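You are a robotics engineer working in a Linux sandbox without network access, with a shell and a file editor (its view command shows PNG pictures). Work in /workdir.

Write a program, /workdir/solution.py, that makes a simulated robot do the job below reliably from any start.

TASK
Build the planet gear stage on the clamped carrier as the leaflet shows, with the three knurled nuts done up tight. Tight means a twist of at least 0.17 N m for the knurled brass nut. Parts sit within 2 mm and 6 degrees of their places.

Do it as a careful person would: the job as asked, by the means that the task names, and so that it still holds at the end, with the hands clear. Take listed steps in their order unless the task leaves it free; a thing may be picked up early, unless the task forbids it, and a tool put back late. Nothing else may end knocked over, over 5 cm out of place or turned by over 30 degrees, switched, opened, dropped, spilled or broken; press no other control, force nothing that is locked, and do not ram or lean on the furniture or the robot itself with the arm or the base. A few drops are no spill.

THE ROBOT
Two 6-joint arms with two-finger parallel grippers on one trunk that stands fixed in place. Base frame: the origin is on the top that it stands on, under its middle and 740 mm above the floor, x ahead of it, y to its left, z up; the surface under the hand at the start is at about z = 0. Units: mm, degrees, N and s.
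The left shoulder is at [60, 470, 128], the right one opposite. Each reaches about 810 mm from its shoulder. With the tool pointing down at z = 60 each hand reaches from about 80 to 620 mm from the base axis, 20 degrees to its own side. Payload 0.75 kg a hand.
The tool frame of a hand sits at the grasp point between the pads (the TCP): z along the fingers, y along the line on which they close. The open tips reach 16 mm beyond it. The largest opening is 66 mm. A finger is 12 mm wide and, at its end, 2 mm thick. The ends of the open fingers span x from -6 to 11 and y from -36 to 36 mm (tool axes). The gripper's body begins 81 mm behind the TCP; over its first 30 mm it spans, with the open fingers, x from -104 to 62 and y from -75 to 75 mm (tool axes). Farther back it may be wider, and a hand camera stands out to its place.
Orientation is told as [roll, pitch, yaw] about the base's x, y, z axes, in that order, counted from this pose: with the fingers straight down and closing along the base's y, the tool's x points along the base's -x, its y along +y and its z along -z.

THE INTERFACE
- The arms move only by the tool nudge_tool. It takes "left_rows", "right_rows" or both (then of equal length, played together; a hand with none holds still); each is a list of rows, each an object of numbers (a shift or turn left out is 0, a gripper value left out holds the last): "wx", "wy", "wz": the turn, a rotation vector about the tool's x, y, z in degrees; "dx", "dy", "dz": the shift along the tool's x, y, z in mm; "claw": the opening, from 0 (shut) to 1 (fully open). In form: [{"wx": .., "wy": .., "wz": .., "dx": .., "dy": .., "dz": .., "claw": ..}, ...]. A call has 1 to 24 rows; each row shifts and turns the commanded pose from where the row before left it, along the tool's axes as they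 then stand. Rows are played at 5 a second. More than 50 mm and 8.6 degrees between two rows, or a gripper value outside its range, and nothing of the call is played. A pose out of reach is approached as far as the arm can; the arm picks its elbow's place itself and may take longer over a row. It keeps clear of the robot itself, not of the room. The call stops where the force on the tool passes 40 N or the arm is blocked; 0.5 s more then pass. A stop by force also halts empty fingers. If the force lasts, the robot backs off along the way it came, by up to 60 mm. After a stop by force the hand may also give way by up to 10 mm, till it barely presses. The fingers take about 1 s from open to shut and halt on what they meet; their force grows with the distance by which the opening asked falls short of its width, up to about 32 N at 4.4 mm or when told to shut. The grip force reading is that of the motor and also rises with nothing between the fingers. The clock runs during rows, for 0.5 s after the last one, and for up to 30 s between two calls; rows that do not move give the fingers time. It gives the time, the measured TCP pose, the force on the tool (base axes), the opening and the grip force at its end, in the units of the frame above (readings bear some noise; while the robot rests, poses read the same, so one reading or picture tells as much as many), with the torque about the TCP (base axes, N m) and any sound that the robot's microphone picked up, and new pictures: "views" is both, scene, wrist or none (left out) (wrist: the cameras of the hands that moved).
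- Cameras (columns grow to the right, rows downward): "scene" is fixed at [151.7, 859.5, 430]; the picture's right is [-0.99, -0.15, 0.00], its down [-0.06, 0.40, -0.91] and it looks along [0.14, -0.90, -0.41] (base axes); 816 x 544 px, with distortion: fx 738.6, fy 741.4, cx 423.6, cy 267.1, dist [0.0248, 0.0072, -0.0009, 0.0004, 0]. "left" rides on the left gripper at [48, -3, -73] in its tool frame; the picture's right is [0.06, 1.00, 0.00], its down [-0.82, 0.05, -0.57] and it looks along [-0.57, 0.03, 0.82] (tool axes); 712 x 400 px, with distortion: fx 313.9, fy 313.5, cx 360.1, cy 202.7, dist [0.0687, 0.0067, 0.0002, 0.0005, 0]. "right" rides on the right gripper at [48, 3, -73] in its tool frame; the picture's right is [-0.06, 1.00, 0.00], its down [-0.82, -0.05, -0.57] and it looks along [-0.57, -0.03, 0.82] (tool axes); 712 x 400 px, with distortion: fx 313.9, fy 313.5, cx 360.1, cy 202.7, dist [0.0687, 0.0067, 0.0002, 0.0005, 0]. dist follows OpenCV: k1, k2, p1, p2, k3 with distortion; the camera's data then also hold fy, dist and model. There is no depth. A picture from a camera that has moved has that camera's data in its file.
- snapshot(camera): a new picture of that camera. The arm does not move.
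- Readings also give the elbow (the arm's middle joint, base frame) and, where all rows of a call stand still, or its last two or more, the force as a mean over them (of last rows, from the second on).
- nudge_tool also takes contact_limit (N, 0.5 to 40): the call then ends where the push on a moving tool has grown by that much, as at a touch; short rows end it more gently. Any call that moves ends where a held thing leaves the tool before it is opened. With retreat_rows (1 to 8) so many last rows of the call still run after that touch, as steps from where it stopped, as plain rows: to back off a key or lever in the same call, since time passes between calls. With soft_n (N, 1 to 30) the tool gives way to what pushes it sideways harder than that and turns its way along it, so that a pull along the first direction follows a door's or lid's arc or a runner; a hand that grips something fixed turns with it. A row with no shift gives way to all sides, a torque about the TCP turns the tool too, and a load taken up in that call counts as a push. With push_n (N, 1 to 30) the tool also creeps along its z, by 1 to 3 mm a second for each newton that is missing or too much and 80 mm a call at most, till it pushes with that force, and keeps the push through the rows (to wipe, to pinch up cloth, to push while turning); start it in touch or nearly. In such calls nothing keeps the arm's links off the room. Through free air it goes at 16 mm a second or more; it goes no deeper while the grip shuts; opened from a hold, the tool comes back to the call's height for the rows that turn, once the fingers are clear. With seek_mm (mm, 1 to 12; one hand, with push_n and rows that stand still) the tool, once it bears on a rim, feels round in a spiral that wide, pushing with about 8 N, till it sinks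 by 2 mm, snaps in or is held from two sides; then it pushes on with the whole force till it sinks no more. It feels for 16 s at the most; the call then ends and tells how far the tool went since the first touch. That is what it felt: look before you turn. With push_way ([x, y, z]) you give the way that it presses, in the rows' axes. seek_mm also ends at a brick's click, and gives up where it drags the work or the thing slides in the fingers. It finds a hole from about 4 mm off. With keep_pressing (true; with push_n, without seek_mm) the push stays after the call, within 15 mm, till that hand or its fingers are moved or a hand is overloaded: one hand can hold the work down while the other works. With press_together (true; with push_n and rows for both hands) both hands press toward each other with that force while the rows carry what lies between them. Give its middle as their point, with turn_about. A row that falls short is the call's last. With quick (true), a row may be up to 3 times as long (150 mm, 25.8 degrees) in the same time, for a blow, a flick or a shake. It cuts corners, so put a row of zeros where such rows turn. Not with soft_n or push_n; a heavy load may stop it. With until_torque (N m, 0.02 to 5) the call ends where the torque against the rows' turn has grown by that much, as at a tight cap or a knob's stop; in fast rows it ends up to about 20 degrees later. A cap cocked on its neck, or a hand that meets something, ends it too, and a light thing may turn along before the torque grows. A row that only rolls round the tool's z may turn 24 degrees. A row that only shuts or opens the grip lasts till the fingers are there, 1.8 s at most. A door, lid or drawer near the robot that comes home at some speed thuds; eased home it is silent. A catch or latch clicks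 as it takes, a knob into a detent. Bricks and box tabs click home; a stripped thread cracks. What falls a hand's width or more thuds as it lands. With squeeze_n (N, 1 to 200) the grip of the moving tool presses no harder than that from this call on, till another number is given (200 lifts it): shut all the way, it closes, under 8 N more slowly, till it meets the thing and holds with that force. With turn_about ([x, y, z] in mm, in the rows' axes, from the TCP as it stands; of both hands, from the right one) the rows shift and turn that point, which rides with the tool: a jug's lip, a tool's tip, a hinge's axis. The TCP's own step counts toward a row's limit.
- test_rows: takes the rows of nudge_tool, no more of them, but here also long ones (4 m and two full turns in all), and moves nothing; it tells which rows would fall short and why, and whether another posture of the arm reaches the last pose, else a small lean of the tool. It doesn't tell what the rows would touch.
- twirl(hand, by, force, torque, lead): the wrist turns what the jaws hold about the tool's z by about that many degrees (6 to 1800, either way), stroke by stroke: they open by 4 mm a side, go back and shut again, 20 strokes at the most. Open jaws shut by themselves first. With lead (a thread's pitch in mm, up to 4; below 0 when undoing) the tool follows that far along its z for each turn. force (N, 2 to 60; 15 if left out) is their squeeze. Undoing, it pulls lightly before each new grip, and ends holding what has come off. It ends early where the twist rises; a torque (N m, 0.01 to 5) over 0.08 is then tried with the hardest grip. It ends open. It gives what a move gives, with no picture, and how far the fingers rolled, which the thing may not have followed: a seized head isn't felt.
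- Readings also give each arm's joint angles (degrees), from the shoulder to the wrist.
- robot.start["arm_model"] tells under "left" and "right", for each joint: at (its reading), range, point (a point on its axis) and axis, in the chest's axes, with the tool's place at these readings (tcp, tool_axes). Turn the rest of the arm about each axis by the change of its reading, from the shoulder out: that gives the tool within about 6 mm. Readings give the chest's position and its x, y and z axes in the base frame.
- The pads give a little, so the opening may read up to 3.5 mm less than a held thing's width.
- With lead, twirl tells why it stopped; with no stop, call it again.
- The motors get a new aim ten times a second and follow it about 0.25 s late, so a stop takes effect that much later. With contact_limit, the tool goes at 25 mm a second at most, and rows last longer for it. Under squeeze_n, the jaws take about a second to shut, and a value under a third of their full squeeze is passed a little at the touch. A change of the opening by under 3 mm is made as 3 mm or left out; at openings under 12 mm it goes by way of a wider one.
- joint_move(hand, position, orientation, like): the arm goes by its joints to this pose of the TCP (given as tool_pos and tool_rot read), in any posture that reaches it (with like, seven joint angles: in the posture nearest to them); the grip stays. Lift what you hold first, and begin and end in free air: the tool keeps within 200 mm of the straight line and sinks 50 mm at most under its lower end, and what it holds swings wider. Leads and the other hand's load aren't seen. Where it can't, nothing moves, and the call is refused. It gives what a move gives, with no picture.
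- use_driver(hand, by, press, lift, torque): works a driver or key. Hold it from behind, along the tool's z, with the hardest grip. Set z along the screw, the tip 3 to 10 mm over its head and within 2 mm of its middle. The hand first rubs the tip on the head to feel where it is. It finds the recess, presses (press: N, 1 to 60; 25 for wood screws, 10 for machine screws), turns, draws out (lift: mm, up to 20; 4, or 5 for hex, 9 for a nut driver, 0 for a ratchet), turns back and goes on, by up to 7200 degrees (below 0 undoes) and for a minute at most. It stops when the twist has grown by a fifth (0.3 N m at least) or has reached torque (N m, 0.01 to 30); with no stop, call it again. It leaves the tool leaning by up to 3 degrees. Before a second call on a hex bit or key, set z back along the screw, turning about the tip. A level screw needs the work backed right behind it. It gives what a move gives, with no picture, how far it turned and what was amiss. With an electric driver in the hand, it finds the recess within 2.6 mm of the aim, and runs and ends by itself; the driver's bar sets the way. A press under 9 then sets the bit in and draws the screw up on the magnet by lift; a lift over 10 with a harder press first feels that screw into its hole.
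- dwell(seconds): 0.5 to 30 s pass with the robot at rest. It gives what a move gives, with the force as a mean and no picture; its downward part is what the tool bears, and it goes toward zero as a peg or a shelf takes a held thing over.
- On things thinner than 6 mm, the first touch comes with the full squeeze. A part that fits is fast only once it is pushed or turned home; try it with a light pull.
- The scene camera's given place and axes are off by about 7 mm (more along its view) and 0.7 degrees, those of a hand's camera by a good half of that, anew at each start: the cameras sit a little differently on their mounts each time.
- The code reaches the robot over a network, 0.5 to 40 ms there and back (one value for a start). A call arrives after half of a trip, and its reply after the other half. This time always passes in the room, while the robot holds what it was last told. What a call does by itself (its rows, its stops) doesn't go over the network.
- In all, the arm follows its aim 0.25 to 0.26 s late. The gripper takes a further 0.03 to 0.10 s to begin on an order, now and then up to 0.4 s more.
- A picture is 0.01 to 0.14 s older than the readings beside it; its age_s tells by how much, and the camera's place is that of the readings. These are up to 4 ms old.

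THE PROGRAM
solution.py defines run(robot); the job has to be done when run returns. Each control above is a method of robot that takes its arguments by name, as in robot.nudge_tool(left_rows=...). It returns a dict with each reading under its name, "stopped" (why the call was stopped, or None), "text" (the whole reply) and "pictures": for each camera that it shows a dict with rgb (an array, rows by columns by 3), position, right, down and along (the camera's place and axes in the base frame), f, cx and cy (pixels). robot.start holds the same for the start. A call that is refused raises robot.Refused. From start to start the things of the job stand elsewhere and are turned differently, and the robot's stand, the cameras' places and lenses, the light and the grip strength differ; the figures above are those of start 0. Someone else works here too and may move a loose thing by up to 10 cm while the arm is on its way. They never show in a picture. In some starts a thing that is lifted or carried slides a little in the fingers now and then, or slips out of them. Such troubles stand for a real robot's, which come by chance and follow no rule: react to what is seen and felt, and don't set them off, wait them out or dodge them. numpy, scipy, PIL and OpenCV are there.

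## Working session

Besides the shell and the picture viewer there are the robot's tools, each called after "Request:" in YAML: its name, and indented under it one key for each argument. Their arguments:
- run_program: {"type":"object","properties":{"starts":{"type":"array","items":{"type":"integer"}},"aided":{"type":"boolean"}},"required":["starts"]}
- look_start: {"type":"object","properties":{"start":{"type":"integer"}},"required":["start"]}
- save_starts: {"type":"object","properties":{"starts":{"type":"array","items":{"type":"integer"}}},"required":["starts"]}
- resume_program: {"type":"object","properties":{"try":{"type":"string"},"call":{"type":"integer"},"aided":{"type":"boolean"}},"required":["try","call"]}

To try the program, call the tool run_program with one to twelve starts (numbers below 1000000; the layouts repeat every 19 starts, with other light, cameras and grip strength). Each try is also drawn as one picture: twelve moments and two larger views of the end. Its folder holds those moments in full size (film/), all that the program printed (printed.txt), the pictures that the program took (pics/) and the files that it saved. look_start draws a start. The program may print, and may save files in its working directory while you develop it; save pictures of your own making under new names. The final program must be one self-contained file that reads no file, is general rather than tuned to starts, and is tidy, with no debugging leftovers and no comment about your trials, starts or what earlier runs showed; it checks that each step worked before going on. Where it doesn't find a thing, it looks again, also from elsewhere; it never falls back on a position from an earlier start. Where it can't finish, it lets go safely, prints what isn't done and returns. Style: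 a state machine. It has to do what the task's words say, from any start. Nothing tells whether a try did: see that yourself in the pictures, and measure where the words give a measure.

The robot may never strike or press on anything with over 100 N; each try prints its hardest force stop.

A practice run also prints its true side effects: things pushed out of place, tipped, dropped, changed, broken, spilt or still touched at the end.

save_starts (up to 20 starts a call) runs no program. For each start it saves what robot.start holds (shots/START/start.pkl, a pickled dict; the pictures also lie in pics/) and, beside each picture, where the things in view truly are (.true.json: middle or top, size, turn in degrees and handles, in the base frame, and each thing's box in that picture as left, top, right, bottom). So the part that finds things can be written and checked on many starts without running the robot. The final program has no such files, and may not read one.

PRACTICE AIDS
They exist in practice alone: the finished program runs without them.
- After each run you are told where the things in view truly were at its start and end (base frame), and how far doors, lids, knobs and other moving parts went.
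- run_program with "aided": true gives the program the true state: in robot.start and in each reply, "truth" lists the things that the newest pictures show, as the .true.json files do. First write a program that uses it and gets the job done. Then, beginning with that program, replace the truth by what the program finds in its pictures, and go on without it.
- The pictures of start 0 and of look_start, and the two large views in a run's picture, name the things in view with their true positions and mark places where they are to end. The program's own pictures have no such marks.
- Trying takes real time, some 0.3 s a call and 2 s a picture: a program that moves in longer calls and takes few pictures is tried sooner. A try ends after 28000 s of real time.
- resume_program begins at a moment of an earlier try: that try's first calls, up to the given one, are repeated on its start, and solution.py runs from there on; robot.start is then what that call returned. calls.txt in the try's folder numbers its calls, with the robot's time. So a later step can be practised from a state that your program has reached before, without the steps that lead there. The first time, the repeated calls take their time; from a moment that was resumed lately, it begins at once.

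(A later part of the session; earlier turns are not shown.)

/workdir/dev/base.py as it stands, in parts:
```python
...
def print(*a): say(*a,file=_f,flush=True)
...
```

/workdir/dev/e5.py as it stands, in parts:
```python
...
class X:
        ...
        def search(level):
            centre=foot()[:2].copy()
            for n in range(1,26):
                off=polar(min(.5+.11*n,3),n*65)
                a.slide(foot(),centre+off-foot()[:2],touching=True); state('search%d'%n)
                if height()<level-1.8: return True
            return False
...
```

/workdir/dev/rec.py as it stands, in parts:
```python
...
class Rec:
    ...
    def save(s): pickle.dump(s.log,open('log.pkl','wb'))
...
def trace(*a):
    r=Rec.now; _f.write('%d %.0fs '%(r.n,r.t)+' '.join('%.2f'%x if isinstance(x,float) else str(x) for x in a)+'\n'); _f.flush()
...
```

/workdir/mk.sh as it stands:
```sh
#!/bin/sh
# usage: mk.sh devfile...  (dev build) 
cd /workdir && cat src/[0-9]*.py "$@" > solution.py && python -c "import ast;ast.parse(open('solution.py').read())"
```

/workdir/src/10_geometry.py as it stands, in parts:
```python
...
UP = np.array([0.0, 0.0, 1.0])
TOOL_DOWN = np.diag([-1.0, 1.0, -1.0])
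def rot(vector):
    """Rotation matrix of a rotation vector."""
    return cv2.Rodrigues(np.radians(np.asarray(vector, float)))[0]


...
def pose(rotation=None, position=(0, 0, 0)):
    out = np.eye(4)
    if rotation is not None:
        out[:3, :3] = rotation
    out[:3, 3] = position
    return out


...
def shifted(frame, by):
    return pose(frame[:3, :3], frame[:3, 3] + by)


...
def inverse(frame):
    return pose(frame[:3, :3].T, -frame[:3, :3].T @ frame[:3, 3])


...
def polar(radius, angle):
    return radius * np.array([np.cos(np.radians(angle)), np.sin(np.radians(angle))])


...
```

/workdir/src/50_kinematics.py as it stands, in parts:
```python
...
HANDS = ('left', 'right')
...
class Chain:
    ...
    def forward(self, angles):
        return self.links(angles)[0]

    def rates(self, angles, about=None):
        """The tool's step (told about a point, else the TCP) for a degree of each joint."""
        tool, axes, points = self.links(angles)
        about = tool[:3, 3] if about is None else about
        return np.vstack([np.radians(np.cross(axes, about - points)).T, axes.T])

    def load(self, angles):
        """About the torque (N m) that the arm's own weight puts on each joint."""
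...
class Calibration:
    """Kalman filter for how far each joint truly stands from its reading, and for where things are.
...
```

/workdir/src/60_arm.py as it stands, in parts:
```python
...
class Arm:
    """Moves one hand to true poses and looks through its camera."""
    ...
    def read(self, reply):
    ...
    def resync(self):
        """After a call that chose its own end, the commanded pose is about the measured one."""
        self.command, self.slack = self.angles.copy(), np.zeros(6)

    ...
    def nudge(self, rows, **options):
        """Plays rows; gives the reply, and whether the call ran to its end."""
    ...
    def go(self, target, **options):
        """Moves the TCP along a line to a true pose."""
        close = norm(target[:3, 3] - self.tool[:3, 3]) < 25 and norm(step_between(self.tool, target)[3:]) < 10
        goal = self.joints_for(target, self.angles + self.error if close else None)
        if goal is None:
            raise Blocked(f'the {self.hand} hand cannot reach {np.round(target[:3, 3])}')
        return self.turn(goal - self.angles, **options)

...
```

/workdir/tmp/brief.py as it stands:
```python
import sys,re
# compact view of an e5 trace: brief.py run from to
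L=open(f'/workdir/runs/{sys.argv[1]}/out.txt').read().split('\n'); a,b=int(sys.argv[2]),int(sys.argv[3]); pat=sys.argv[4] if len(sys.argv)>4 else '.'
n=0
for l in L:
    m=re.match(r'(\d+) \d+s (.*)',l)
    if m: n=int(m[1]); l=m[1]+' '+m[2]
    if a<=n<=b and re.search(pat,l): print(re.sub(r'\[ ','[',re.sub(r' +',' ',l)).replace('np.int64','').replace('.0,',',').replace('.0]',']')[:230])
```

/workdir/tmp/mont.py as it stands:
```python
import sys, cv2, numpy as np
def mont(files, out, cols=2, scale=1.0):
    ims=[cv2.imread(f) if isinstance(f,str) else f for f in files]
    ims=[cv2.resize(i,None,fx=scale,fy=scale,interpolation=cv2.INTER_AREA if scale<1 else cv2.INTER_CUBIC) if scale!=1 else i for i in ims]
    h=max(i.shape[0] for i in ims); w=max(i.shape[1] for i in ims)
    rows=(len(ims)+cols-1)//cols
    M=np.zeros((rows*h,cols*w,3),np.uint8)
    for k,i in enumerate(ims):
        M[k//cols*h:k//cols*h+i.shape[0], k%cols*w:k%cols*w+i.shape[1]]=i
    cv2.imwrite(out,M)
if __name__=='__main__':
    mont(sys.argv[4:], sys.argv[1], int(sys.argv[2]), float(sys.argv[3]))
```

```bash
cd /workdir; cat > tmp/cap.py <<'E'
import re,sys,numpy as np
for run in sys.argv[1:]:
    print('==',run); cur=None
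    for l in open(f'/workdir/runs/{run}/out.txt'):
        m=re.search(r'PLAN (\w+) \S+ (\w+)',l)
        if m:
            if cur: print(cur[:330])
            cur=m[1]+' '+m[2][0]+':'; tries=0
        m=re.search(r'miss \[.*\] (\S+)',l)
        if m: cur+=' m'+m[1][:3]
        m=re.search(r'(sink\d?|search\d+|lower) h (\S+) xy \[\s*(\S+)\s+(\S+)\s*\]',l)
        if m: cur+=' %s%s/%.1f'%({'si':'S','se':'','lo':'L'}[m[1][:2]],m[2],np.hypot(float(m[3]),float(m[4])))
    print(cur[:330])
E
python tmp/cap.py 008_start0 008_start9 008_start6
```

```text
== 008_start0
pin r: m0.4 S-2.9/0.6 L-11.1/0.5
pin l: m1.7 m0.7 m1.9 m1.3 m0.3 S-1.0/0.7 S-1.5/0.7 -3.4/0.3 S-3.9/0.5 L-8.9/0.7
pin l: m2.0 m1.3 m1.3 m1.8 m1.6 m0.6 S-0.8/0.8 S-1.0/0.6 -5.3/1.4 S-7.1/1.9 L-11.0/1.7
bush r: m1.5 m2.7 m1.4 m0.4 m0.1 S-4.0/1.3 L-14.7/1.6 L-22.3/1.0 L-26.7/1.0
bush l: m1.9 m1.7 m0.5 m1.1 m0.4 S-6.7/0.5 L-14.2/1.1 L-21.7/1.1 L-26.6/0.8
bush r: m1.2 m1.8 m0.8 m0.9 m1.5 m0.9 S-6.8/0.6 L-13.1/1.4 L-20.0/1.1 L-26.0/1.2
planet r: m1.5 m1.1 m1.3 m2.2 m1.4 m0.1 S-5.9/1.3 L-14.8/1.5
planet l: m0.7 m1.6 m3.0 m0.1 S-0.1/1.9 S-0.1/2.0 -0.2/2.1 -0.2/2.2 -0.2/2.3 -0.3/3.0 -0.3/3.3 -0.3/3.4 -0.3/3.3 -0.3/3.3 -0.3/3.1 -0.5/3.3 -0.5/3.4 -0.5/3.3 -0.4/2.3 -0.4/2.3 -0.7/3.1 -0.4/3.7 -0.5/3.7 -0.6/1.1 -0.6/0.6 -3.7/2.0 S-7.7/1.6 L-14.8/0.9
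planet l: m1.9 m0.9 m0.8 m0.9 m1.2 m0.8 S-7.4/0.3 L-15.1/0.6
ring r: m0.2 S-6.2/2.0 L-9.6/1.1
sun r: m1.7 m1.6 m1.4 m1.3 m1.4 m0.8 S-4.8/1.2 L-13.2/0.5 L-13.7/0.9 S-16.2/2.6
plate l: m2.1 m1.3 m1.7 m0.4 S0.4/1.0 S0.4/1.1 0.4/0.9 0.4/0.9 0.4/0.9 0.3/0.9 0.4/1.0 0.3/1.4 0.4/1.0 0.6/1.5 0.6/1.6 0.2/2.8 0.2/2.5 0.2/1.8 0.2/1.7 0.3/1.8 0.5/4.0 0.5/4.0 0.3/3.0 0.3/3.7 0.3/3.7 0.3/2.6 -0.1/3.2 -0.1/3.4 0.0/2.3 0.0/2.4 0.1/3.2 S0.0/4.5 L0.2/2.9 S0.2/2.7 0.2/2.7 0.2/2.8 0.2/3.8 0.2/2.9 0.2/2.9 0.2/2.9 0.5/3.
== 008_start9
pin r: m0.2 S-3.3/0.6 L-11.7/0.5
pin l: m0.2 S-2.6/0.6 L-10.3/0.4
pin l: m1.3 m2.9 m2.2 m1.3 m1.9 m2.0 S-4.8/0.1 L-12.0/0.1
bush r: m0.4 S-7.3/2.5 L-13.2/1.6 L-19.2/0.7 L-25.1/0.9
bush l: m1.6 m1.3 m1.0 m0.6 m3.2 m1.0 S0.7/1.8 S0.6/1.7 0.7/1.9 0.6/2.0 0.7/2.0 0.7/3.1 0.7/3.2 0.5/1.9 0.5/1.7 0.5/1.0 0.6/2.5 0.3/3.0 0.6/4.5 0.4/2.8 0.2/0.8 0.3/1.5 0.2/2.6 0.5/3.6 0.6/3.2 0.3/0.6 -0.5/1.5 -0.7/2.1 -0.7/3.5 -0.7/3.7 -1.1/2.2 -1.7/1.2 S-4.8/1.9 L-12.8/0.7 L-19.0/1.1 L-26.2/0.7
bush l: m0.5 m1.3 m0.9 m0.8 m0.4 S-4.8/0.4 L-14.4/0.2 L-23.4/0.4
planet l: m0.4 S-0.7/0.6 S-0.8/0.6 -0.8/1.3 -0.8/1.4 -0.8/0.6 -0.8/0.5 -4.0/0.7 S-6.4/1.3 L-13.4/0.5
planet l: m0.9 m1.9 m1.1 m0.4 S-4.6/1.5 L-9.8/1.1 L-14.2/0.9
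planet l: m0.8 m0.7 m2.0 m0.7 m2.7 m1.4 S-1.8/0.4 S-5.7/0.5 L-15.4/1.4
ring r: m1.3 m2.3 m0.6 m2.3 m1.0 m0.1 S-6.6/2.8 L-8.5/0.7
sun r: m1.3 m2.8 m1.8 m2.9 m1.7 m1.1 S-2.8/1.7 L-11.0/1.5 L-16.7/2.6
plate r: m2.6 m2.8 m1.1 m0.3 S-0.1/0.2 S-0.1/0.2 0.0/0.2 0.0/0.4 0.3/1.0 0.2/0.7 0.2/0.6 0.2/0.5 0.2/0.6 0.2/0.7 0.0/2.9 0.0/2.9 -0.1/2.3 -0.1/1.6 0.1/0.7 -0.1/3.4 -0.1/3.4 -0.2/2.9 -0.0/1.2 0.0/0.8 0.0/0.6 0.1/4.4 0.1/3.9 0.1/2.1 -0.2/2.0 -0.2/1.9 -0.1/3.0 S-0.1/4.2 L0.1/3.3 S0.1/3.2 0.1/3.0 0.1/3.1 0.1/3.4 0.1/3.4 0.1/3.5 0.1/
== 008_start6
pin r: m0.7 m1.4 m1.8 m1.7 m0.3 S-6.8/0.8 L-12.9/0.8
pin l: m0.6 m2.8 m1.6 m1.0 m0.7 m0.3 S-0.4/1.7 S-0.6/1.7 -1.0/1.4 -1.2/1.3 -1.7/0.8 -2.1/1.6 -2.1/1.6 -2.1/1.7 -2.2/1.3 -2.3/1.2 -7.7/0.9 S-10.5/0.6
pin l: m2.3 m2.9 m1.0 m0.2 S-3.7/0.4 L-8.3/0.5 L-10.9/0.7
bush l: m1.3 m1.3 m0.8 m1.4 m0.1 S0.7/2.8 S0.8/1.6 0.6/1.9 0.6/1.8 0.6/1.8 0.6/3.1 0.5/3.6 0.4/2.6 0.3/2.5 0.3/2.3 0.3/1.6 0.6/4.6 0.4/3.9 0.3/3.7 0.3/1.5 0.4/1.6 0.6/4.6 0.7/3.7 0.6/3.5 0.3/2.5 0.3/2.1 0.3/2.0 0.8/4.1 0.6/4.8 0.1/2.7 0.2/1.1 0.2/0.7 S0.2/0.7 L-0.0/3.8 S-0.3/4.4 -0.4/2.9 -0.3/4.2 -0.3/4.2 -0.3/4.7 -0.2/5.1 -0.3/
```

```bash
cd /workdir; cat > dev/e6.py <<'E'
def run(robot):
    r=Rec(robot); cal=Calibration(); A={h:Arm(r,h,cal) for h in HANDS}; np.set_printoptions(precision=2)
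    def park(a):
        sg=1 if a.hand=='left' else -1
        a.go(pose(rot([0,0,-sg*20])@TOOL_DOWN,a.chain.shoulder*(1,1,0)+[250,-sg*60,200]))
    try:
        for a in A.values(): park(a)
        for h,a in A.items():
            sg=1 if h=='left' else -1
            a.go(pose(rot([0,0,-sg*55])@TOOL_DOWN,[335,-10 if sg>0 else -40,125]))
            q0=a.angles.copy(); B=a.read_tool@inverse(a.chain.forward(q0)); T0=a.read_tool.copy()
            def jm(T):
                o=r.joint_move(hand=h,position=[float(x) for x in T[:3,3]],orientation=[float(x) for x in Rotation.from_matrix(T[:3,:3]@TOOL_DOWN.T).as_euler('xyz',degrees=True)]); a.read(o); return o
            def tau(o):
                J=a.chain.rates(a.angles); return -(J[:3].T@o[h+'_wrist_force']*57.3/1000+J[3:].T@o[h+'_wrist_torque'])
            for j,st,seq in ((5,.2,[1]*5+[-1]*7),(4,.15,[1]*7+[-1]*10),(0,.06,[1]*7+[-1]*10)):
                q=q0.copy(); jm(B@a.chain.forward(q)); R=[]; t0=r.t
                for d in seq:
                    q[j]+=d*st; o=jm(B@a.chain.forward(q)); R.append(np.r_[q[j]-q0[j],a.angles-q0,tau(o)[2]])
                R=np.array(R).T; trace(h,'jm joint',j,'dt',(r.t-t0)/len(seq)); 
                for n,i in (('c',0),('q',1+j),('q1',2),('q2',3),('q4',5),('tau2',7)): trace(n,R[i])
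            R=[]
            for i in range(7): jm(shifted(T0,UP*20)); jm(T0); R.append(a.read_tool[:3,3]-T0[:3,3])
            trace('jm cycles\n',np.array(R).T)
            R=[]
            for i in range(9): d=np.r_[polar(.5*i,40),0]; jm(shifted(T0,UP*20+d)); jm(shifted(T0,d)); R.append(a.read_tool[:3,3]-T0[:3,3]-d)
            trace('jm cycles shifted\n',np.array(R).T); jm(T0)
            for name,prof in (('one',[20]),('eased',[3,6,6,3,2]),('fine',[5,5,4,2,1,1,.5,.5,.25,.25,.25,.25]),('big last',[5,5,10])):
                R=[]
                for i in range(7):
                    a.nudge([{'dz':-10},{'dz':-10}]); a.nudge([{'dz':d} for d in prof]); R.append(a.read_tool[:3,3]-T0[:3,3])
                trace('nudge',name,'\n',np.array(R).T)
            a.resync(); park(a)
    except Exception:
        import traceback; trace(traceback.format_exc())
    r.save()
E
./mk.sh dev/rec.py dev/e6.py; rm -f tmp/a.png; ls runs/008_start9/ov | tail -12 | tr '\n' ' '; ls runs/008_start0/ov | tail -22 | tr '\n' ' '; python tmp/brief.py 008_start0 243 300 'PLAN|held|closed|grasp|part' | sed 's/F \[[^]]*\]//' | cut -c1-170
```

```text
0276_part.jpg 0278_part.jpg 0280_held.jpg 0281_place.jpg 0282_place.jpg 0283_place.jpg 0284_place.jpg 0285_place.jpg 0286_place.jpg 0289_place.jpg 0316_place.jpg 0344_place.jpg 0269_place.jpg 0270_place.jpg 0271_place.jpg 0272_place.jpg 0273_place.jpg 0274_place.jpg 0275_place.jpg 0280_place.jpg 0283_done.jpg 0286_part.jpg 0287_part.jpg 0288_part.jpg 0290_held.jpg 0291_place.jpg 0292_place.jpg 0293_place.jpg 0294_place.jpg 0295_place.jpg 0296_place.jpg 0299_place.jpg 0326_place.jpg 0354_place.jpg 243 PLAN ring 2.19 right ((20), (40), 0, 2.800606526332874, 2.800606526332882)
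245 part 0.87 [139.6 -270.6 -2. ] tilt 0.3 est [139.6 -270.6 -1.7]
246 part 0.76 [140. -270.3 -2.3] tilt 0.0 est [140. -270.3 -1.8]
247 part 0.72 [139.7 -270. -2. ] tilt 0.3 est [139.8 -270.1 -1.8]
247 grasp err [0.1 0.8 1.5]
248 closed 11.90 31.70 [0. -2.1 5.3]
249 held 0.79 n152 [0.9 -0.2 0.5 -0.5 0.8 0.4] 11.90
250 car 0.49 n137 held 0.06 n120 [-0.1 0. -0. -0. 0.2 -0.1] ERR [-68.1 -94.1 4.2 0.1 0.6 -23.2]  None
251 car 0.47 n801 held 0.06 n114 [3.4 0.8 0.2 -0.1 0.6 2.5] ERR [-0.2 -1.9 -2.7 -0.5 0.2 0.2]  None
252 car 0.43 n732 held 0.03 n121 [0.2 0. 0. 0. 0.1 0.2] ERR [0.3 0.9 4.7 -0.4 -0.4 -0. ]  None
255 car 0.48 n597 held 0.27 n111 [5.3 1.1 0. -0.2 0.9 3.9] ERR [-1.4 -0.3 -0.5 -1.2 0.1 -0. ]  None
259 PLAN sun 0.06 right ((-70), (120), 0, 10.797158390933415, 12.411168544305717)
260 part 0.67 [398.4 -344.4 -2.1] tilt 0.2 est [398.4 -344.4 -1.9]
261 part 0.66 [398.7 -344. -2.2] tilt 0.2 est [398.7 -344.1 -2. ]
262 part 0.66 [398.7 -344. -2.2] tilt 0.4 est [398.7 -344. -2. ]
262 grasp err [-0.9 -1.1 2.2]
263 grasp err [-1.3 -1.2 -0.4]
264 grasp err [-0.5 -0.3 -1.6]
264 grasp err [-0.5 -0.3 -1.6]
265 part 0.66 [398.8 -343.9 -2.3] tilt 0.4 est [398.8 -344. -2. ]
266 closed 8.80 31.80 [2.4 0.2 4.8]
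267 held 0.64 n103 [0.1 -0.6 0.4 0.5 -0.4 -0. ] 8.80
268 car 0.47 n716 held 0.70 n102 [0. -0. -0.2 0.1 -0.1 0. ] ERR [0.2 3.3 1. -0.1 -0.8 -1.1]  ([334, -22, 124], [97, 151], 1, -71.0)
269 car 0.46 n794 held 0.69 n105 [0. 0. -0. 0. -0. 0.] ERR [2. -1.1 -1.8 -0.1 -0.6 0.4]  ([336, -26, 97], [70, 124], 1, -70.0)
270 car 0.40 n865 held 0.74 n104 [-0. -0.1 -0.1 0.1 -0. -0. ] ERR [-0.7 -0.5 5. 0.3 0.4 -0. ]  ([334, -26, 62], [35, 90], 1, -70.0)
271 car 0.41 n853 held 0.71 n103 [-0. 0. -0. 0. -0.1 0. ] ERR [0.7 -1.4 1.1 0.3 0.5 -0.5]  ([336, -27, 59], [31, 86], 1, -70.0)
272 car 0.38 n867 held 0.74 n102 [-0.2 0.1 -0.1 -0.1 -0.3 -0. ] ERR [-1.1 0.8 1.2 0.5 0.3 -0.5]  ([334, -25, 58], [31, 86], 1, -70.0)
273 car 0.38 n860 held 0.74 n102 [0. 0. -0. -0. -0. -0.] ERR [0.5 1.3 0.2 0.7 0.1 -0.7]  ([335, -24, 58], [30, 85], 1, -71.0)
274 car 0.38 n852 held 0.71 n102 [-0. -0. -0. 0. -0. -0.] ERR [-0.2 -1.5 -0.2 0.3 0.5 -0.9]  ([335, -27, 57], [30, 85], 1, -71.0)
275 car 0.39 n860 held 0.75 n102 [-0. 0. -0. -0. -0. -0.] ERR [0.6 0.4 -0.5 0.7 0. -0.6]  ([335, -25, 57], [30, 84], 1, -70.0)
280 car 0.38 n858 held 0.69 n108 [2. -0.2 -0.3 0.2 2.3 -0. ] ERR [0.3 0.3 1.3 -1.5 1.7 -0.6]  ([336, -24, 41], [13, 69], 3, -71.0)
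284 PLAN plate 1.84 left ((240), (60), -8, 5.1232995221097415, 5.123299522109747)
286 part 0.43 [496. 60. -2.2] tilt 0.3 est [495.9 60.1 -2.1]
287 part 0.35 [495.7 60.3 -2. ] tilt 0.1 est [495.7 60.3 -2.1]
288 part 0.37 [495.7 60.4 -2. ] tilt 0.1 est [495.7 60.3 -2.1]
288 grasp err [0. 0.7 0.9]
289 closed 33.20 32.40 [-9.6 10. 2.8]
290 held 0.32 n648 [-0. 0. -0.2 0.2 0.2 0.6] 33.20
291 car 0.42 n258 held 0.30 n649 [-0. 0.1 0.1 -0. -0.2 0.3] ERR [-2.3 1.9 -1.5 -0.8 -0.9 0.2]  ([332, -23, 104], [95, 114], 1, -118.0)
292 car 0.41 n266 held 0.30 n650 [0. -0. -0. 0. 0. 0.1] ERR [0.5 -0. -1.3 0.2 0. -0.2]  ([335, -25, 87], [78, 96], 0, -118.0)
293 car 0.38 n229 held 0.33 n649 [0. -0. -0. 0. 0. -0.] ERR [-1.1 1.2 4.6 0.1 0.3 0.3]  ([334, -24, 77], [68, 86], 0, -117.0)
294 car 0.39 n238 held 0.33 n650 [-0. -0. 0. -0. -0. 0.2] ERR [0.5 0.8 5.5 -0.3 -0.1 0.2]  ([335, -24, 78], [69, 86], 0, -117.0)
295 car 0.39 n272 held 0.33 n651 [-0. 0. -0. -0. 0. 0.2] ERR [2. -0.2 5.8 -0.8 -0.3 0.2]  ([337, -25, 78], [69, 87], 1, -117.0)
296 car 0.40 n254 held 0.33 n652 [-0. 0. 0. -0. -0.1 0.2] ERR [-0. -0.8 6.7 -0.8 -0.2 -0.2]  ([335, -26, 79], [70, 88], 1, -117.0)
299 car 0.39 n242 held 0.34 n651 [0.1 -0. -0.1 0. 0.3 0.1] ERR [-0.7 -1. 0.5 -0.1 0. -0.5]  ([334, -26, 73], [64, 81], 0, -117.0)
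```

Request:
run_program:
  starts: [10,13]
  aided: true

```text
start 10: the program ran to its end; ended at 280 s after 282 calls; force stops 0; side effects: none; picture: runs/009_start10/film.png
truly, at the start (base frame, mm): planet pin middle [417.0, 367.0, 20.0], turned 136.0 degrees; flanged bronze bush middle [437.0, 91.0, 10.0], turned -134.0 degrees; planet gear middle [340.0, 140.0, 8.0], turned -32.0 degrees; planet pin middle [355.0, 196.0, 20.0], turned -33.0 degrees; flanged bronze bush middle [448.0, -28.0, 10.0], turned -167.0 degrees; planet gear middle [261.0, 215.0, 8.0], turned -43.0 degrees; planet pin middle [179.0, 131.0, 20.0], turned 108.0 degrees; planet gear middle [491.0, 166.0, 8.0], turned 22.0 degrees; toothed ring gear middle [181.0, -158.0, 9.0], turned 171.0 degrees; sun gear shaft middle [402.0, -197.0, 27.0], turned -44.0 degrees; carrier top plate middle [409.0, -446.0, 9.0], turned 53.0 degrees; sun shaft bearing middle [399.0, -325.0, 4.0], turned 94.0 degrees; knurled brass nut middle [496.0, -137.0, 11.0], turned 176.0 degrees; knurled brass nut middle [446.0, -348.0, 11.0], turned 21.0 degrees; knurled brass nut middle [287.0, -264.0, 11.0], turned 34.0 degrees; leaflet middle [631.0, 16.0, 133.0], turned -91.0 degrees
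truly, at the end (base frame, mm): planet pin middle [417.0, 367.0, 20.0], turned 136.0 degrees; flanged bronze bush middle [437.0, 91.0, 10.0], turned -134.0 degrees; planet gear middle [340.0, 140.0, 8.0], turned -32.0 degrees; planet pin middle [355.0, 196.0, 20.0], turned -33.0 degrees; flanged bronze bush middle [448.0, -28.0, 10.0], turned -167.0 degrees; planet gear middle [261.0, 215.0, 8.0], turned -43.0 degrees; planet pin middle [179.0, 131.0, 20.0], turned 108.0 degrees; planet gear middle [491.0, 166.0, 8.0], turned 22.0 degrees; toothed ring gear middle [181.0, -158.0, 9.0], turned 171.0 degrees; sun gear shaft middle [402.0, -197.0, 27.0], turned -44.0 degrees; carrier top plate middle [409.0, -446.0, 9.0], turned 53.0 degrees; sun shaft bearing middle [399.0, -325.0, 4.0], turned 94.0 degrees; knurled brass nut middle [446.0, -348.0, 11.0], turned 21.0 degrees; knurled brass nut middle [287.0, -264.0, 11.0], turned 34.0 degrees; safety goggles middle [655.0, 425.0, 37.0], turned -105.0 degrees; masking tape middle [655.0, -495.0, 13.0], turned -80.0 degrees

start 13: the program ran to its end; ended at 286 s after 282 calls; force stops 0; side effects: none; picture: runs/009_start13/film.png
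truly, at the start (base frame, mm): planet pin middle [480.0, 300.0, 20.0], turned 66.0 degrees; flanged bronze bush middle [317.0, -179.0, 10.0], turned -39.0 degrees; planet gear middle [474.0, 39.0, 8.0], turned 153.0 degrees; planet pin middle [469.0, 145.0, 20.0], turned 141.0 degrees; flanged bronze bush middle [308.0, 278.0, 10.0], turned -79.0 degrees; planet gear middle [269.0, 231.0, 8.0], turned 7.0 degrees; planet pin middle [329.0, 428.0, 20.0], turned -32.0 degrees; flanged bronze bush middle [451.0, -29.0, 10.0], turned 37.0 degrees; planet gear middle [232.0, 291.0, 8.0], turned 65.0 degrees; toothed ring gear middle [434.0, -427.0, 9.0], turned 131.0 degrees; sun gear shaft middle [249.0, -273.0, 27.0], turned -144.0 degrees; carrier top plate middle [236.0, -424.0, 9.0], turned 179.0 degrees; sun shaft bearing middle [394.0, -162.0, 4.0], turned 81.0 degrees; knurled brass nut middle [504.0, -192.0, 11.0], turned 74.0 degrees; knurled brass nut middle [240.0, -212.0, 11.0], turned 52.0 degrees; leaflet middle [662.0, -111.0, 133.0], turned -90.0 degrees
truly, at the end (base frame, mm): planet pin middle [480.0, 300.0, 20.0], turned 66.0 degrees; flanged bronze bush middle [317.0, -179.0, 10.0], turned -39.0 degrees; planet gear middle [474.0, 39.0, 8.0], turned 153.0 degrees; planet pin middle [469.0, 145.0, 20.0], turned 141.0 degrees; flanged bronze bush middle [308.0, 278.0, 10.0], turned -79.0 degrees; planet gear middle [269.0, 231.0, 8.0], turned 7.0 degrees; planet pin middle [329.0, 428.0, 20.0], turned -32.0 degrees; flanged bronze bush middle [451.0, -29.0, 10.0], turned 37.0 degrees; planet gear middle [232.0, 291.0, 8.0], turned 65.0 degrees; toothed ring gear middle [434.0, -427.0, 9.0], turned 131.0 degrees; sun gear shaft middle [249.0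, -273.0, 27.0], turned -144.0 degrees; carrier top plate middle [236.0, -424.0, 9.0], turned 179.0 degrees; sun shaft bearing middle [394.0, -162.0, 4.0], turned 81.0 degrees; knurled brass nut middle [504.0, -192.0, 11.0], turned 74.0 degrees; knurled brass nut middle [240.0, -212.0, 11.0], turned 52.0 degrees; safety goggles middle [655.0, 425.0, 37.0], turned -105.0 degrees
```

```bash
cd /workdir; sed -E 's/^[0-9]+ [0-9]+s //; s/ +/ /g; s/([0-9])\.0+ /\1 /g; s/\b0\./\./g' runs/009_start10/out.txt | head -54
```

```text
left jm joint 5 dt .71
c [ .2 .4 .6 .8 1. .8 .6 .4 .2 . -.2 -.4]
q [-.1 .3 .3 .6 .9 .9 .9 .4 .4 .2 .2 .2]
q1 [.5 .7 .7 .7 .7 .7 .8 .8 .8 .8 .8 .8]
q2 [.1 .1 .1 .3 .4 .4 .3 .3 .3 .1 .1 .1]
q4 [. .1 .1 . . . .2 .2 .2 .3 .3 .3]
tau2 [ .46 -2.29 -1.43 2.17 1.94 -1.03 -3.82 -2.74 -2.56 -3.67 -3.71 -3.75]
left jm joint 4 dt .71
c [ .15 .3 .45 .6 .75 .9 1.05 .9 .75 .6 .45 .3 .15 . -.15 -.3 -.45]
q [ .3 .3 .3 .2 .2 .2 .6 .6 .6 .8 .8 .7 .7 .3 .3 .2 -.1]
q1 [.8 .8 .8 .8 .8 .8 .8 .8 .8 .8 .9 .8 .9 .9 .9 .9 .9]
q2 [.2 .2 .4 .7 .8 1. .9 .8 .8 .5 .4 .4 . .1 . . .1]
q4 [ .3 .3 .3 .2 .2 .2 .6 .6 .6 .8 .8 .7 .7 .3 .3 .2 -.1]
tau2 [ 2.35 1.76 2.2 -.88 1.5 2.49 -3.24 -3.2 -2.85 -2.03 -3.73 -.9 -1.31 1.93 -2.09 -.01 .48]
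left jm joint 0 dt .71
c [ .06 .12 .18 .24 .3 .36 .42 .36 .3 .24 .18 .12 .06 . -.06 -.12 -.18]
q [-.1 . . . . .1 .1 .1 .1 .1 .1 .1 .1 . . . . ]
q1 [.9 .9 .9 .9 .9 .9 .9 .9 .9 .9 .9 .9 .9 .9 .9 .9 .9]
q2 [.6 .6 .5 .5 .3 .3 .3 .3 .3 .2 .2 .2 .2 .2 .5 .5 .6]
q4 [-.3 -.3 -.1 -.1 .1 .1 .1 .1 .1 .1 .1 .1 .1 .1 -.1 -.2 -.2]
tau2 [ 2.29 1.68 -2.27 -1.98 -3.5 .02 .57 .58 -2.79 -2.82 -1.7 -1.64 -1.04 -.71 2.93 2.56 2.37]
jm cycles
 [[ -1.1 -.6 -1. -.6 -.8 -.7 -.8]
 [ 1.2 .6 1.4 .8 1.6 1. 1.1]
 [-12.3 -9.8 -12.5 -9.9 -12.6 -10.5 -11.2]]
jm cycles shifted
 [[ -.5 -.88 -1.27 -1.15 -1.13 -1.02 -1.4 -1.58 -1.16]
 [ 1. .58 .96 .74 .31 .59 1.07 1.35 .93]
 [-10.2 -11.1 -12.9 -12.5 -11.1 -12. -14.2 -14.3 -14. ]]
nudge one 
 [[ .8 -.1 -.7 1.3 .7 .3 -.3]
 [ 2. 1.6 2.9 -.8 .6 1.2 1.5]
 [-11.2 -11.8 -16.1 -5.1 -11.1 -15.6 -17.3]]
nudge eased 
 [[ . -.5 .5 -.2 -.5 -.4 -.5]
 [ 1.2 2.1 .4 1.8 2.1 1.3 1.6]
 [-15.5 -18.1 -12.3 -15.5 -16.3 -14.6 -15.3]]
nudge fine 
 [[ -.6 -.5 -1. -.3 -.8 -.6 -.7]
 [ 2. 1.2 2.2 1.1 2. 1.5 1.1]
 [-15.1 -14.1 -15.9 -11.4 -14.5 -12.5 -11.7]]
nudge big last 
 [[ -.5 -.9 -1.3 -1.1 -2. -1.1 -.8]
 [ 1.2 2. 2.4 2.5 3.8 1.8 1.2]
 [-11.3 -12.8 -15.9 -16.1 -19. -13.3 -10.6]]
right jm joint 5 dt .72
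c [ .2 .4 .6 .8 1. .8 .6 .4 .2 . -.2 -.4]
q [ . .4 .4 .4 .8 .8 .8 .4 .4 -.1 -.1 -.1]
q1 [.5 .5 .5 .5 .5 .6 .6 .6 .6 .6 .6 .6]
q2 [.1 .3 .3 .3 .3 .3 .3 .3 .4 .4 .4 .4]
q4 [-.1 -.1 -.1 -.1 .2 . . -.1 -.1 -.1 -.1 -.1]
tau2 [ .57 1.28 1.12 1.26 -2. 1.24 1.25 1.04 1.39 1.3 .79 1.22]
right jm joint 4 dt .71
c [ .15 .3 .45 .6 .75 .9 1.05 .9 .75 .6 .45 .3 .15 . -.15 -.3 -.45]
```

```bash
cd /workdir; rm -f tmp/a.png; python - <<'E'
import cv2,sys; sys.path.insert(0,'tmp')
from mont import mont
a=cv2.imread('runs/008_start0/ov/0286_part.jpg')[150:750,400:1100]
b=cv2.imread('runs/008_start0/ov/0299_place.jpg')[100:700,400:1100]
c=cv2.imread('runs/008_start9/ov/0280_held.jpg')[100:700,400:1100]
d=cv2.imread('runs/008_start9/ov/0289_place.jpg')[100:700,400:1100]
mont([a,b,c,d],'tmp/a.png',2)
E
python tmp/brief.py 008_start9 249 262 | sed 's/F \[[^]]*\]//' | cut -c1-170;  python tmp/brief.py 008_start4 265 275 | sed 's/F \[[^]]*\]//' | cut -c1-170
```

```text
249 CHECKPOINT done 249
249 PLAN sun 0.05 right ((-210), (270), 0, 10.545652915143341, 12.411168544305717)
250 part 0.47 [286. -374.6 -1.5] tilt 0.1 est [285.9 -374.6 -1.5]
251 part 0.47 [285.7 -374.3 -1.5] tilt 0.4 est [285.7 -374.4 -1.5]
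252 part 0.54 [285.7 -373.9 -1.6] tilt 0.5 est [285.7 -374. -1.6]
252 grasp err [-0.2 1.7 2.5]
253 grasp err [-1.4 1.3 -0.5]
254 grasp err [-0.1 -0.3 -0.8]
254 grasp err [-0.1 -0.3 -0.8]
255 part 0.54 [285.7 -374.1 -1.7] tilt 0.4 est [285.7 -374.1 -1.6]
256 closed 8.80 30.30 [3.7 0.9 4.7]
257 held 0.00 n93 [0.1 -0. 0. 0. 0.1 -0. ] 0.00
257 CHECKPOINT lift 257
258 car 0.43 n771 held 0.21 n90 [-0.4 0.1 -0.1 -0.1 -0.3 0. ] ERR [1.6 -0.3 -4.3 -0.8 0.4 0.2]  None
259 car 0.40 n805 held 0.17 n95 [0.3 -0.2 0.1 0.1 0.1 -0. ] ERR [0.3 0.3 -3.2 -0.1 -0.2 -0.1]  None
260 car 0.38 n875 held 0.20 n101 [1.2 -0.2 0.2 0.1 0.9 -0. ] ERR [-0. -0.6 4.4 -0.1 -0.4 -0.1]  None
260 miss [-0.5 -1.2] 1.30
261 car 0.38 n829 held 0.15 n83 [-1.3 -0.1 -0.1 0. -0.9 -0. ] ERR [-1.1 -2.6 0.6 -0.4 0.2 0.5]  None
261 miss [-1.2 -2.6] 2.89
262 car 0.38 n872 held 0.21 n102 [1.4 -0.1 0.3 0. 0.9 -0. ] ERR [0.9 1.6 -0.1 0.5 -0.3 0.4]  None
262 miss [1. 1.6] 1.86
265 CHECKPOINT done 265
265 PLAN planet 1.25 left ((250), (30), -8, 7.311558242429194, 11.544185116641344)
266 part 0.75 [479.2 59.9 -1.1] tilt 0.2 est [479.2 59.9 -1.1]
267 part 0.83 [479.2 59.6 -1.6] tilt 0.2 est [479.2 59.6 -1.1]
268 part 0.80 [479.1 59.4 -1.1] tilt 0.3 est [479.2 59.5 -1.1]
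268 grasp err [-1.1 -0.8 1.5]
269 grasp err [-0.8 -0.9 1. ]
270 grasp err [-0.3 -0.2 -0.8]
270 grasp err [-0.3 -0.2 -0.8]
271 part 0.80 [479.1 59.3 -1.4] tilt 0.2 est [479.2 59.4 -1.1]
272 closed 32.20 22.00 [-12. 11. 2.1]
273 held 0.00 n1 [0. 0. 0. 0. 0. -0.] 0.00
273 CHECKPOINT lift 273
274 car 0.56 n684 held 0.00 n1 [0. 0. 0. 0. -0. 0.] ERR [-0.6 1.9 3.4 0. -0.1 -0.3]  None
275 car 0.55 n739 held 0.00 n1 [0. 0. 0. -0. -0. -0.] ERR [2.2 -2.5 -5.8 0.2 0.1 0. ]  None
```

View /workdir/tmp/a.png

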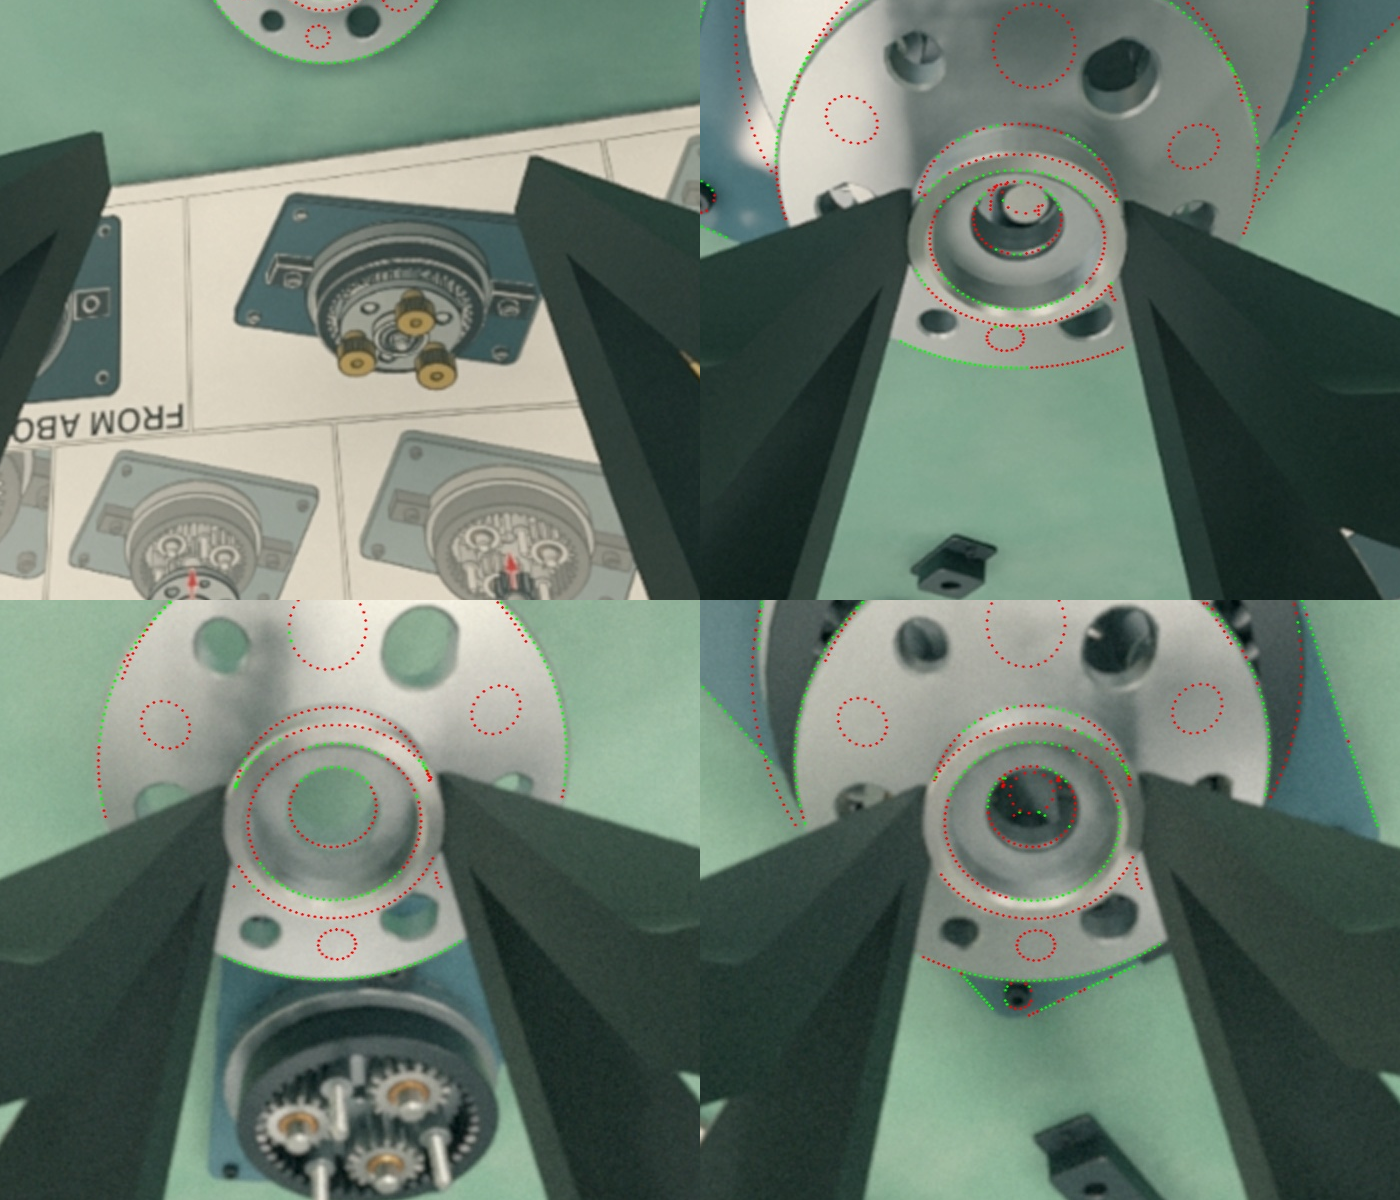

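```bash
cd /workdir; rm -f tmp/a.png; python - <<'E'
import cv2,sys,pickle,glob; sys.path.insert(0,'tmp')
from mont import mont
for run,n in (('008_start9',257),('008_start4',273),('008_start0',250)):
    log=pickle.load(open(f'runs/{run}/log.pkl','rb')); o=log[n][2]; print(run,[l for l in o['text'].split('\n') if not l.startswith(('left_','right_','chest','truth'))][:5],o['right_tool_pos'],o['left_tool_pos'],len(log[n][1].get('left_rows',log[n][1].get('right_rows'))))
    seen=set()
    for l in log[n:n+30]:
        for t in l[2].get('truth',[]):
            if t['name'] in('sun gear shaft',) and run[-1]=='9' and str(t['centre']) not in seen: seen.add(str(t['centre'])); print(t)
print(sorted(glob.glob('runs/008_start9/film/*')))
a=cv2.imread('runs/008_start9/ov/0257_held.jpg'); b=cv2.imread(sorted(glob.glob('runs/008_start9/film/*'))[-1])
mont([cv2.resize(a,None,fx=.5,fy=.5),b],'tmp/a.png',2)
E
```

```text
008_start9 ['t: 410.2', "right joints allow a turn about the tool's z of: [170.0, -170.0]", 'stopped in row 6 (right hand): the held thing left the tool; the commanded pose is now the measured one'] [279.5, -380.1, 140.4] [300.7, 405.0, 199.9] 8
{'name': 'sun gear shaft', 'centre': [277.0, -419.0, 14.0], 'size': [27.0, 27.0, 54.0], 'yaw': 177.0, 'tilt': 90, 'foot_top_z': [-4.0, 31.0]}
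008_start4 ['t: 352.5', "left joints allow a turn about the tool's z of: [170.0, -180.0]", 'stopped in row 5 (left hand): the held thing left the tool; the commanded pose is now the measured one'] [304.0, -418.7, 208.0] [479.3, 57.1, 97.7] 8
008_start0 ['t: 403.4', "right joints allow a turn about the tool's z of: [150.0, -190.0]", 'stopped in row 7 (right hand): the held thing left the tool; the commanded pose is now the measured one'] [239.3, -82.3, 129.2] [306.5, 414.8, 195.9] 12
['runs/008_start9/film/00_0s.png', 'runs/008_start9/film/01_26s.png', 'runs/008_start9/film/02_53s.png', 'runs/008_start9/film/03_77s.png', 'runs/008_start9/film/04_106s.png', 'runs/008_start9/film/05_136s.png', 'runs/008_start9/film/06_172s.png', 'runs/008_start9/film/07_216s.png', 'runs/008_start9/film/08_270s.png', 'runs/008_start9/film/09_343s.png', 'runs/008_start9/film/10_427s.png', 'runs/008_start9/film/11_504s.png']
```

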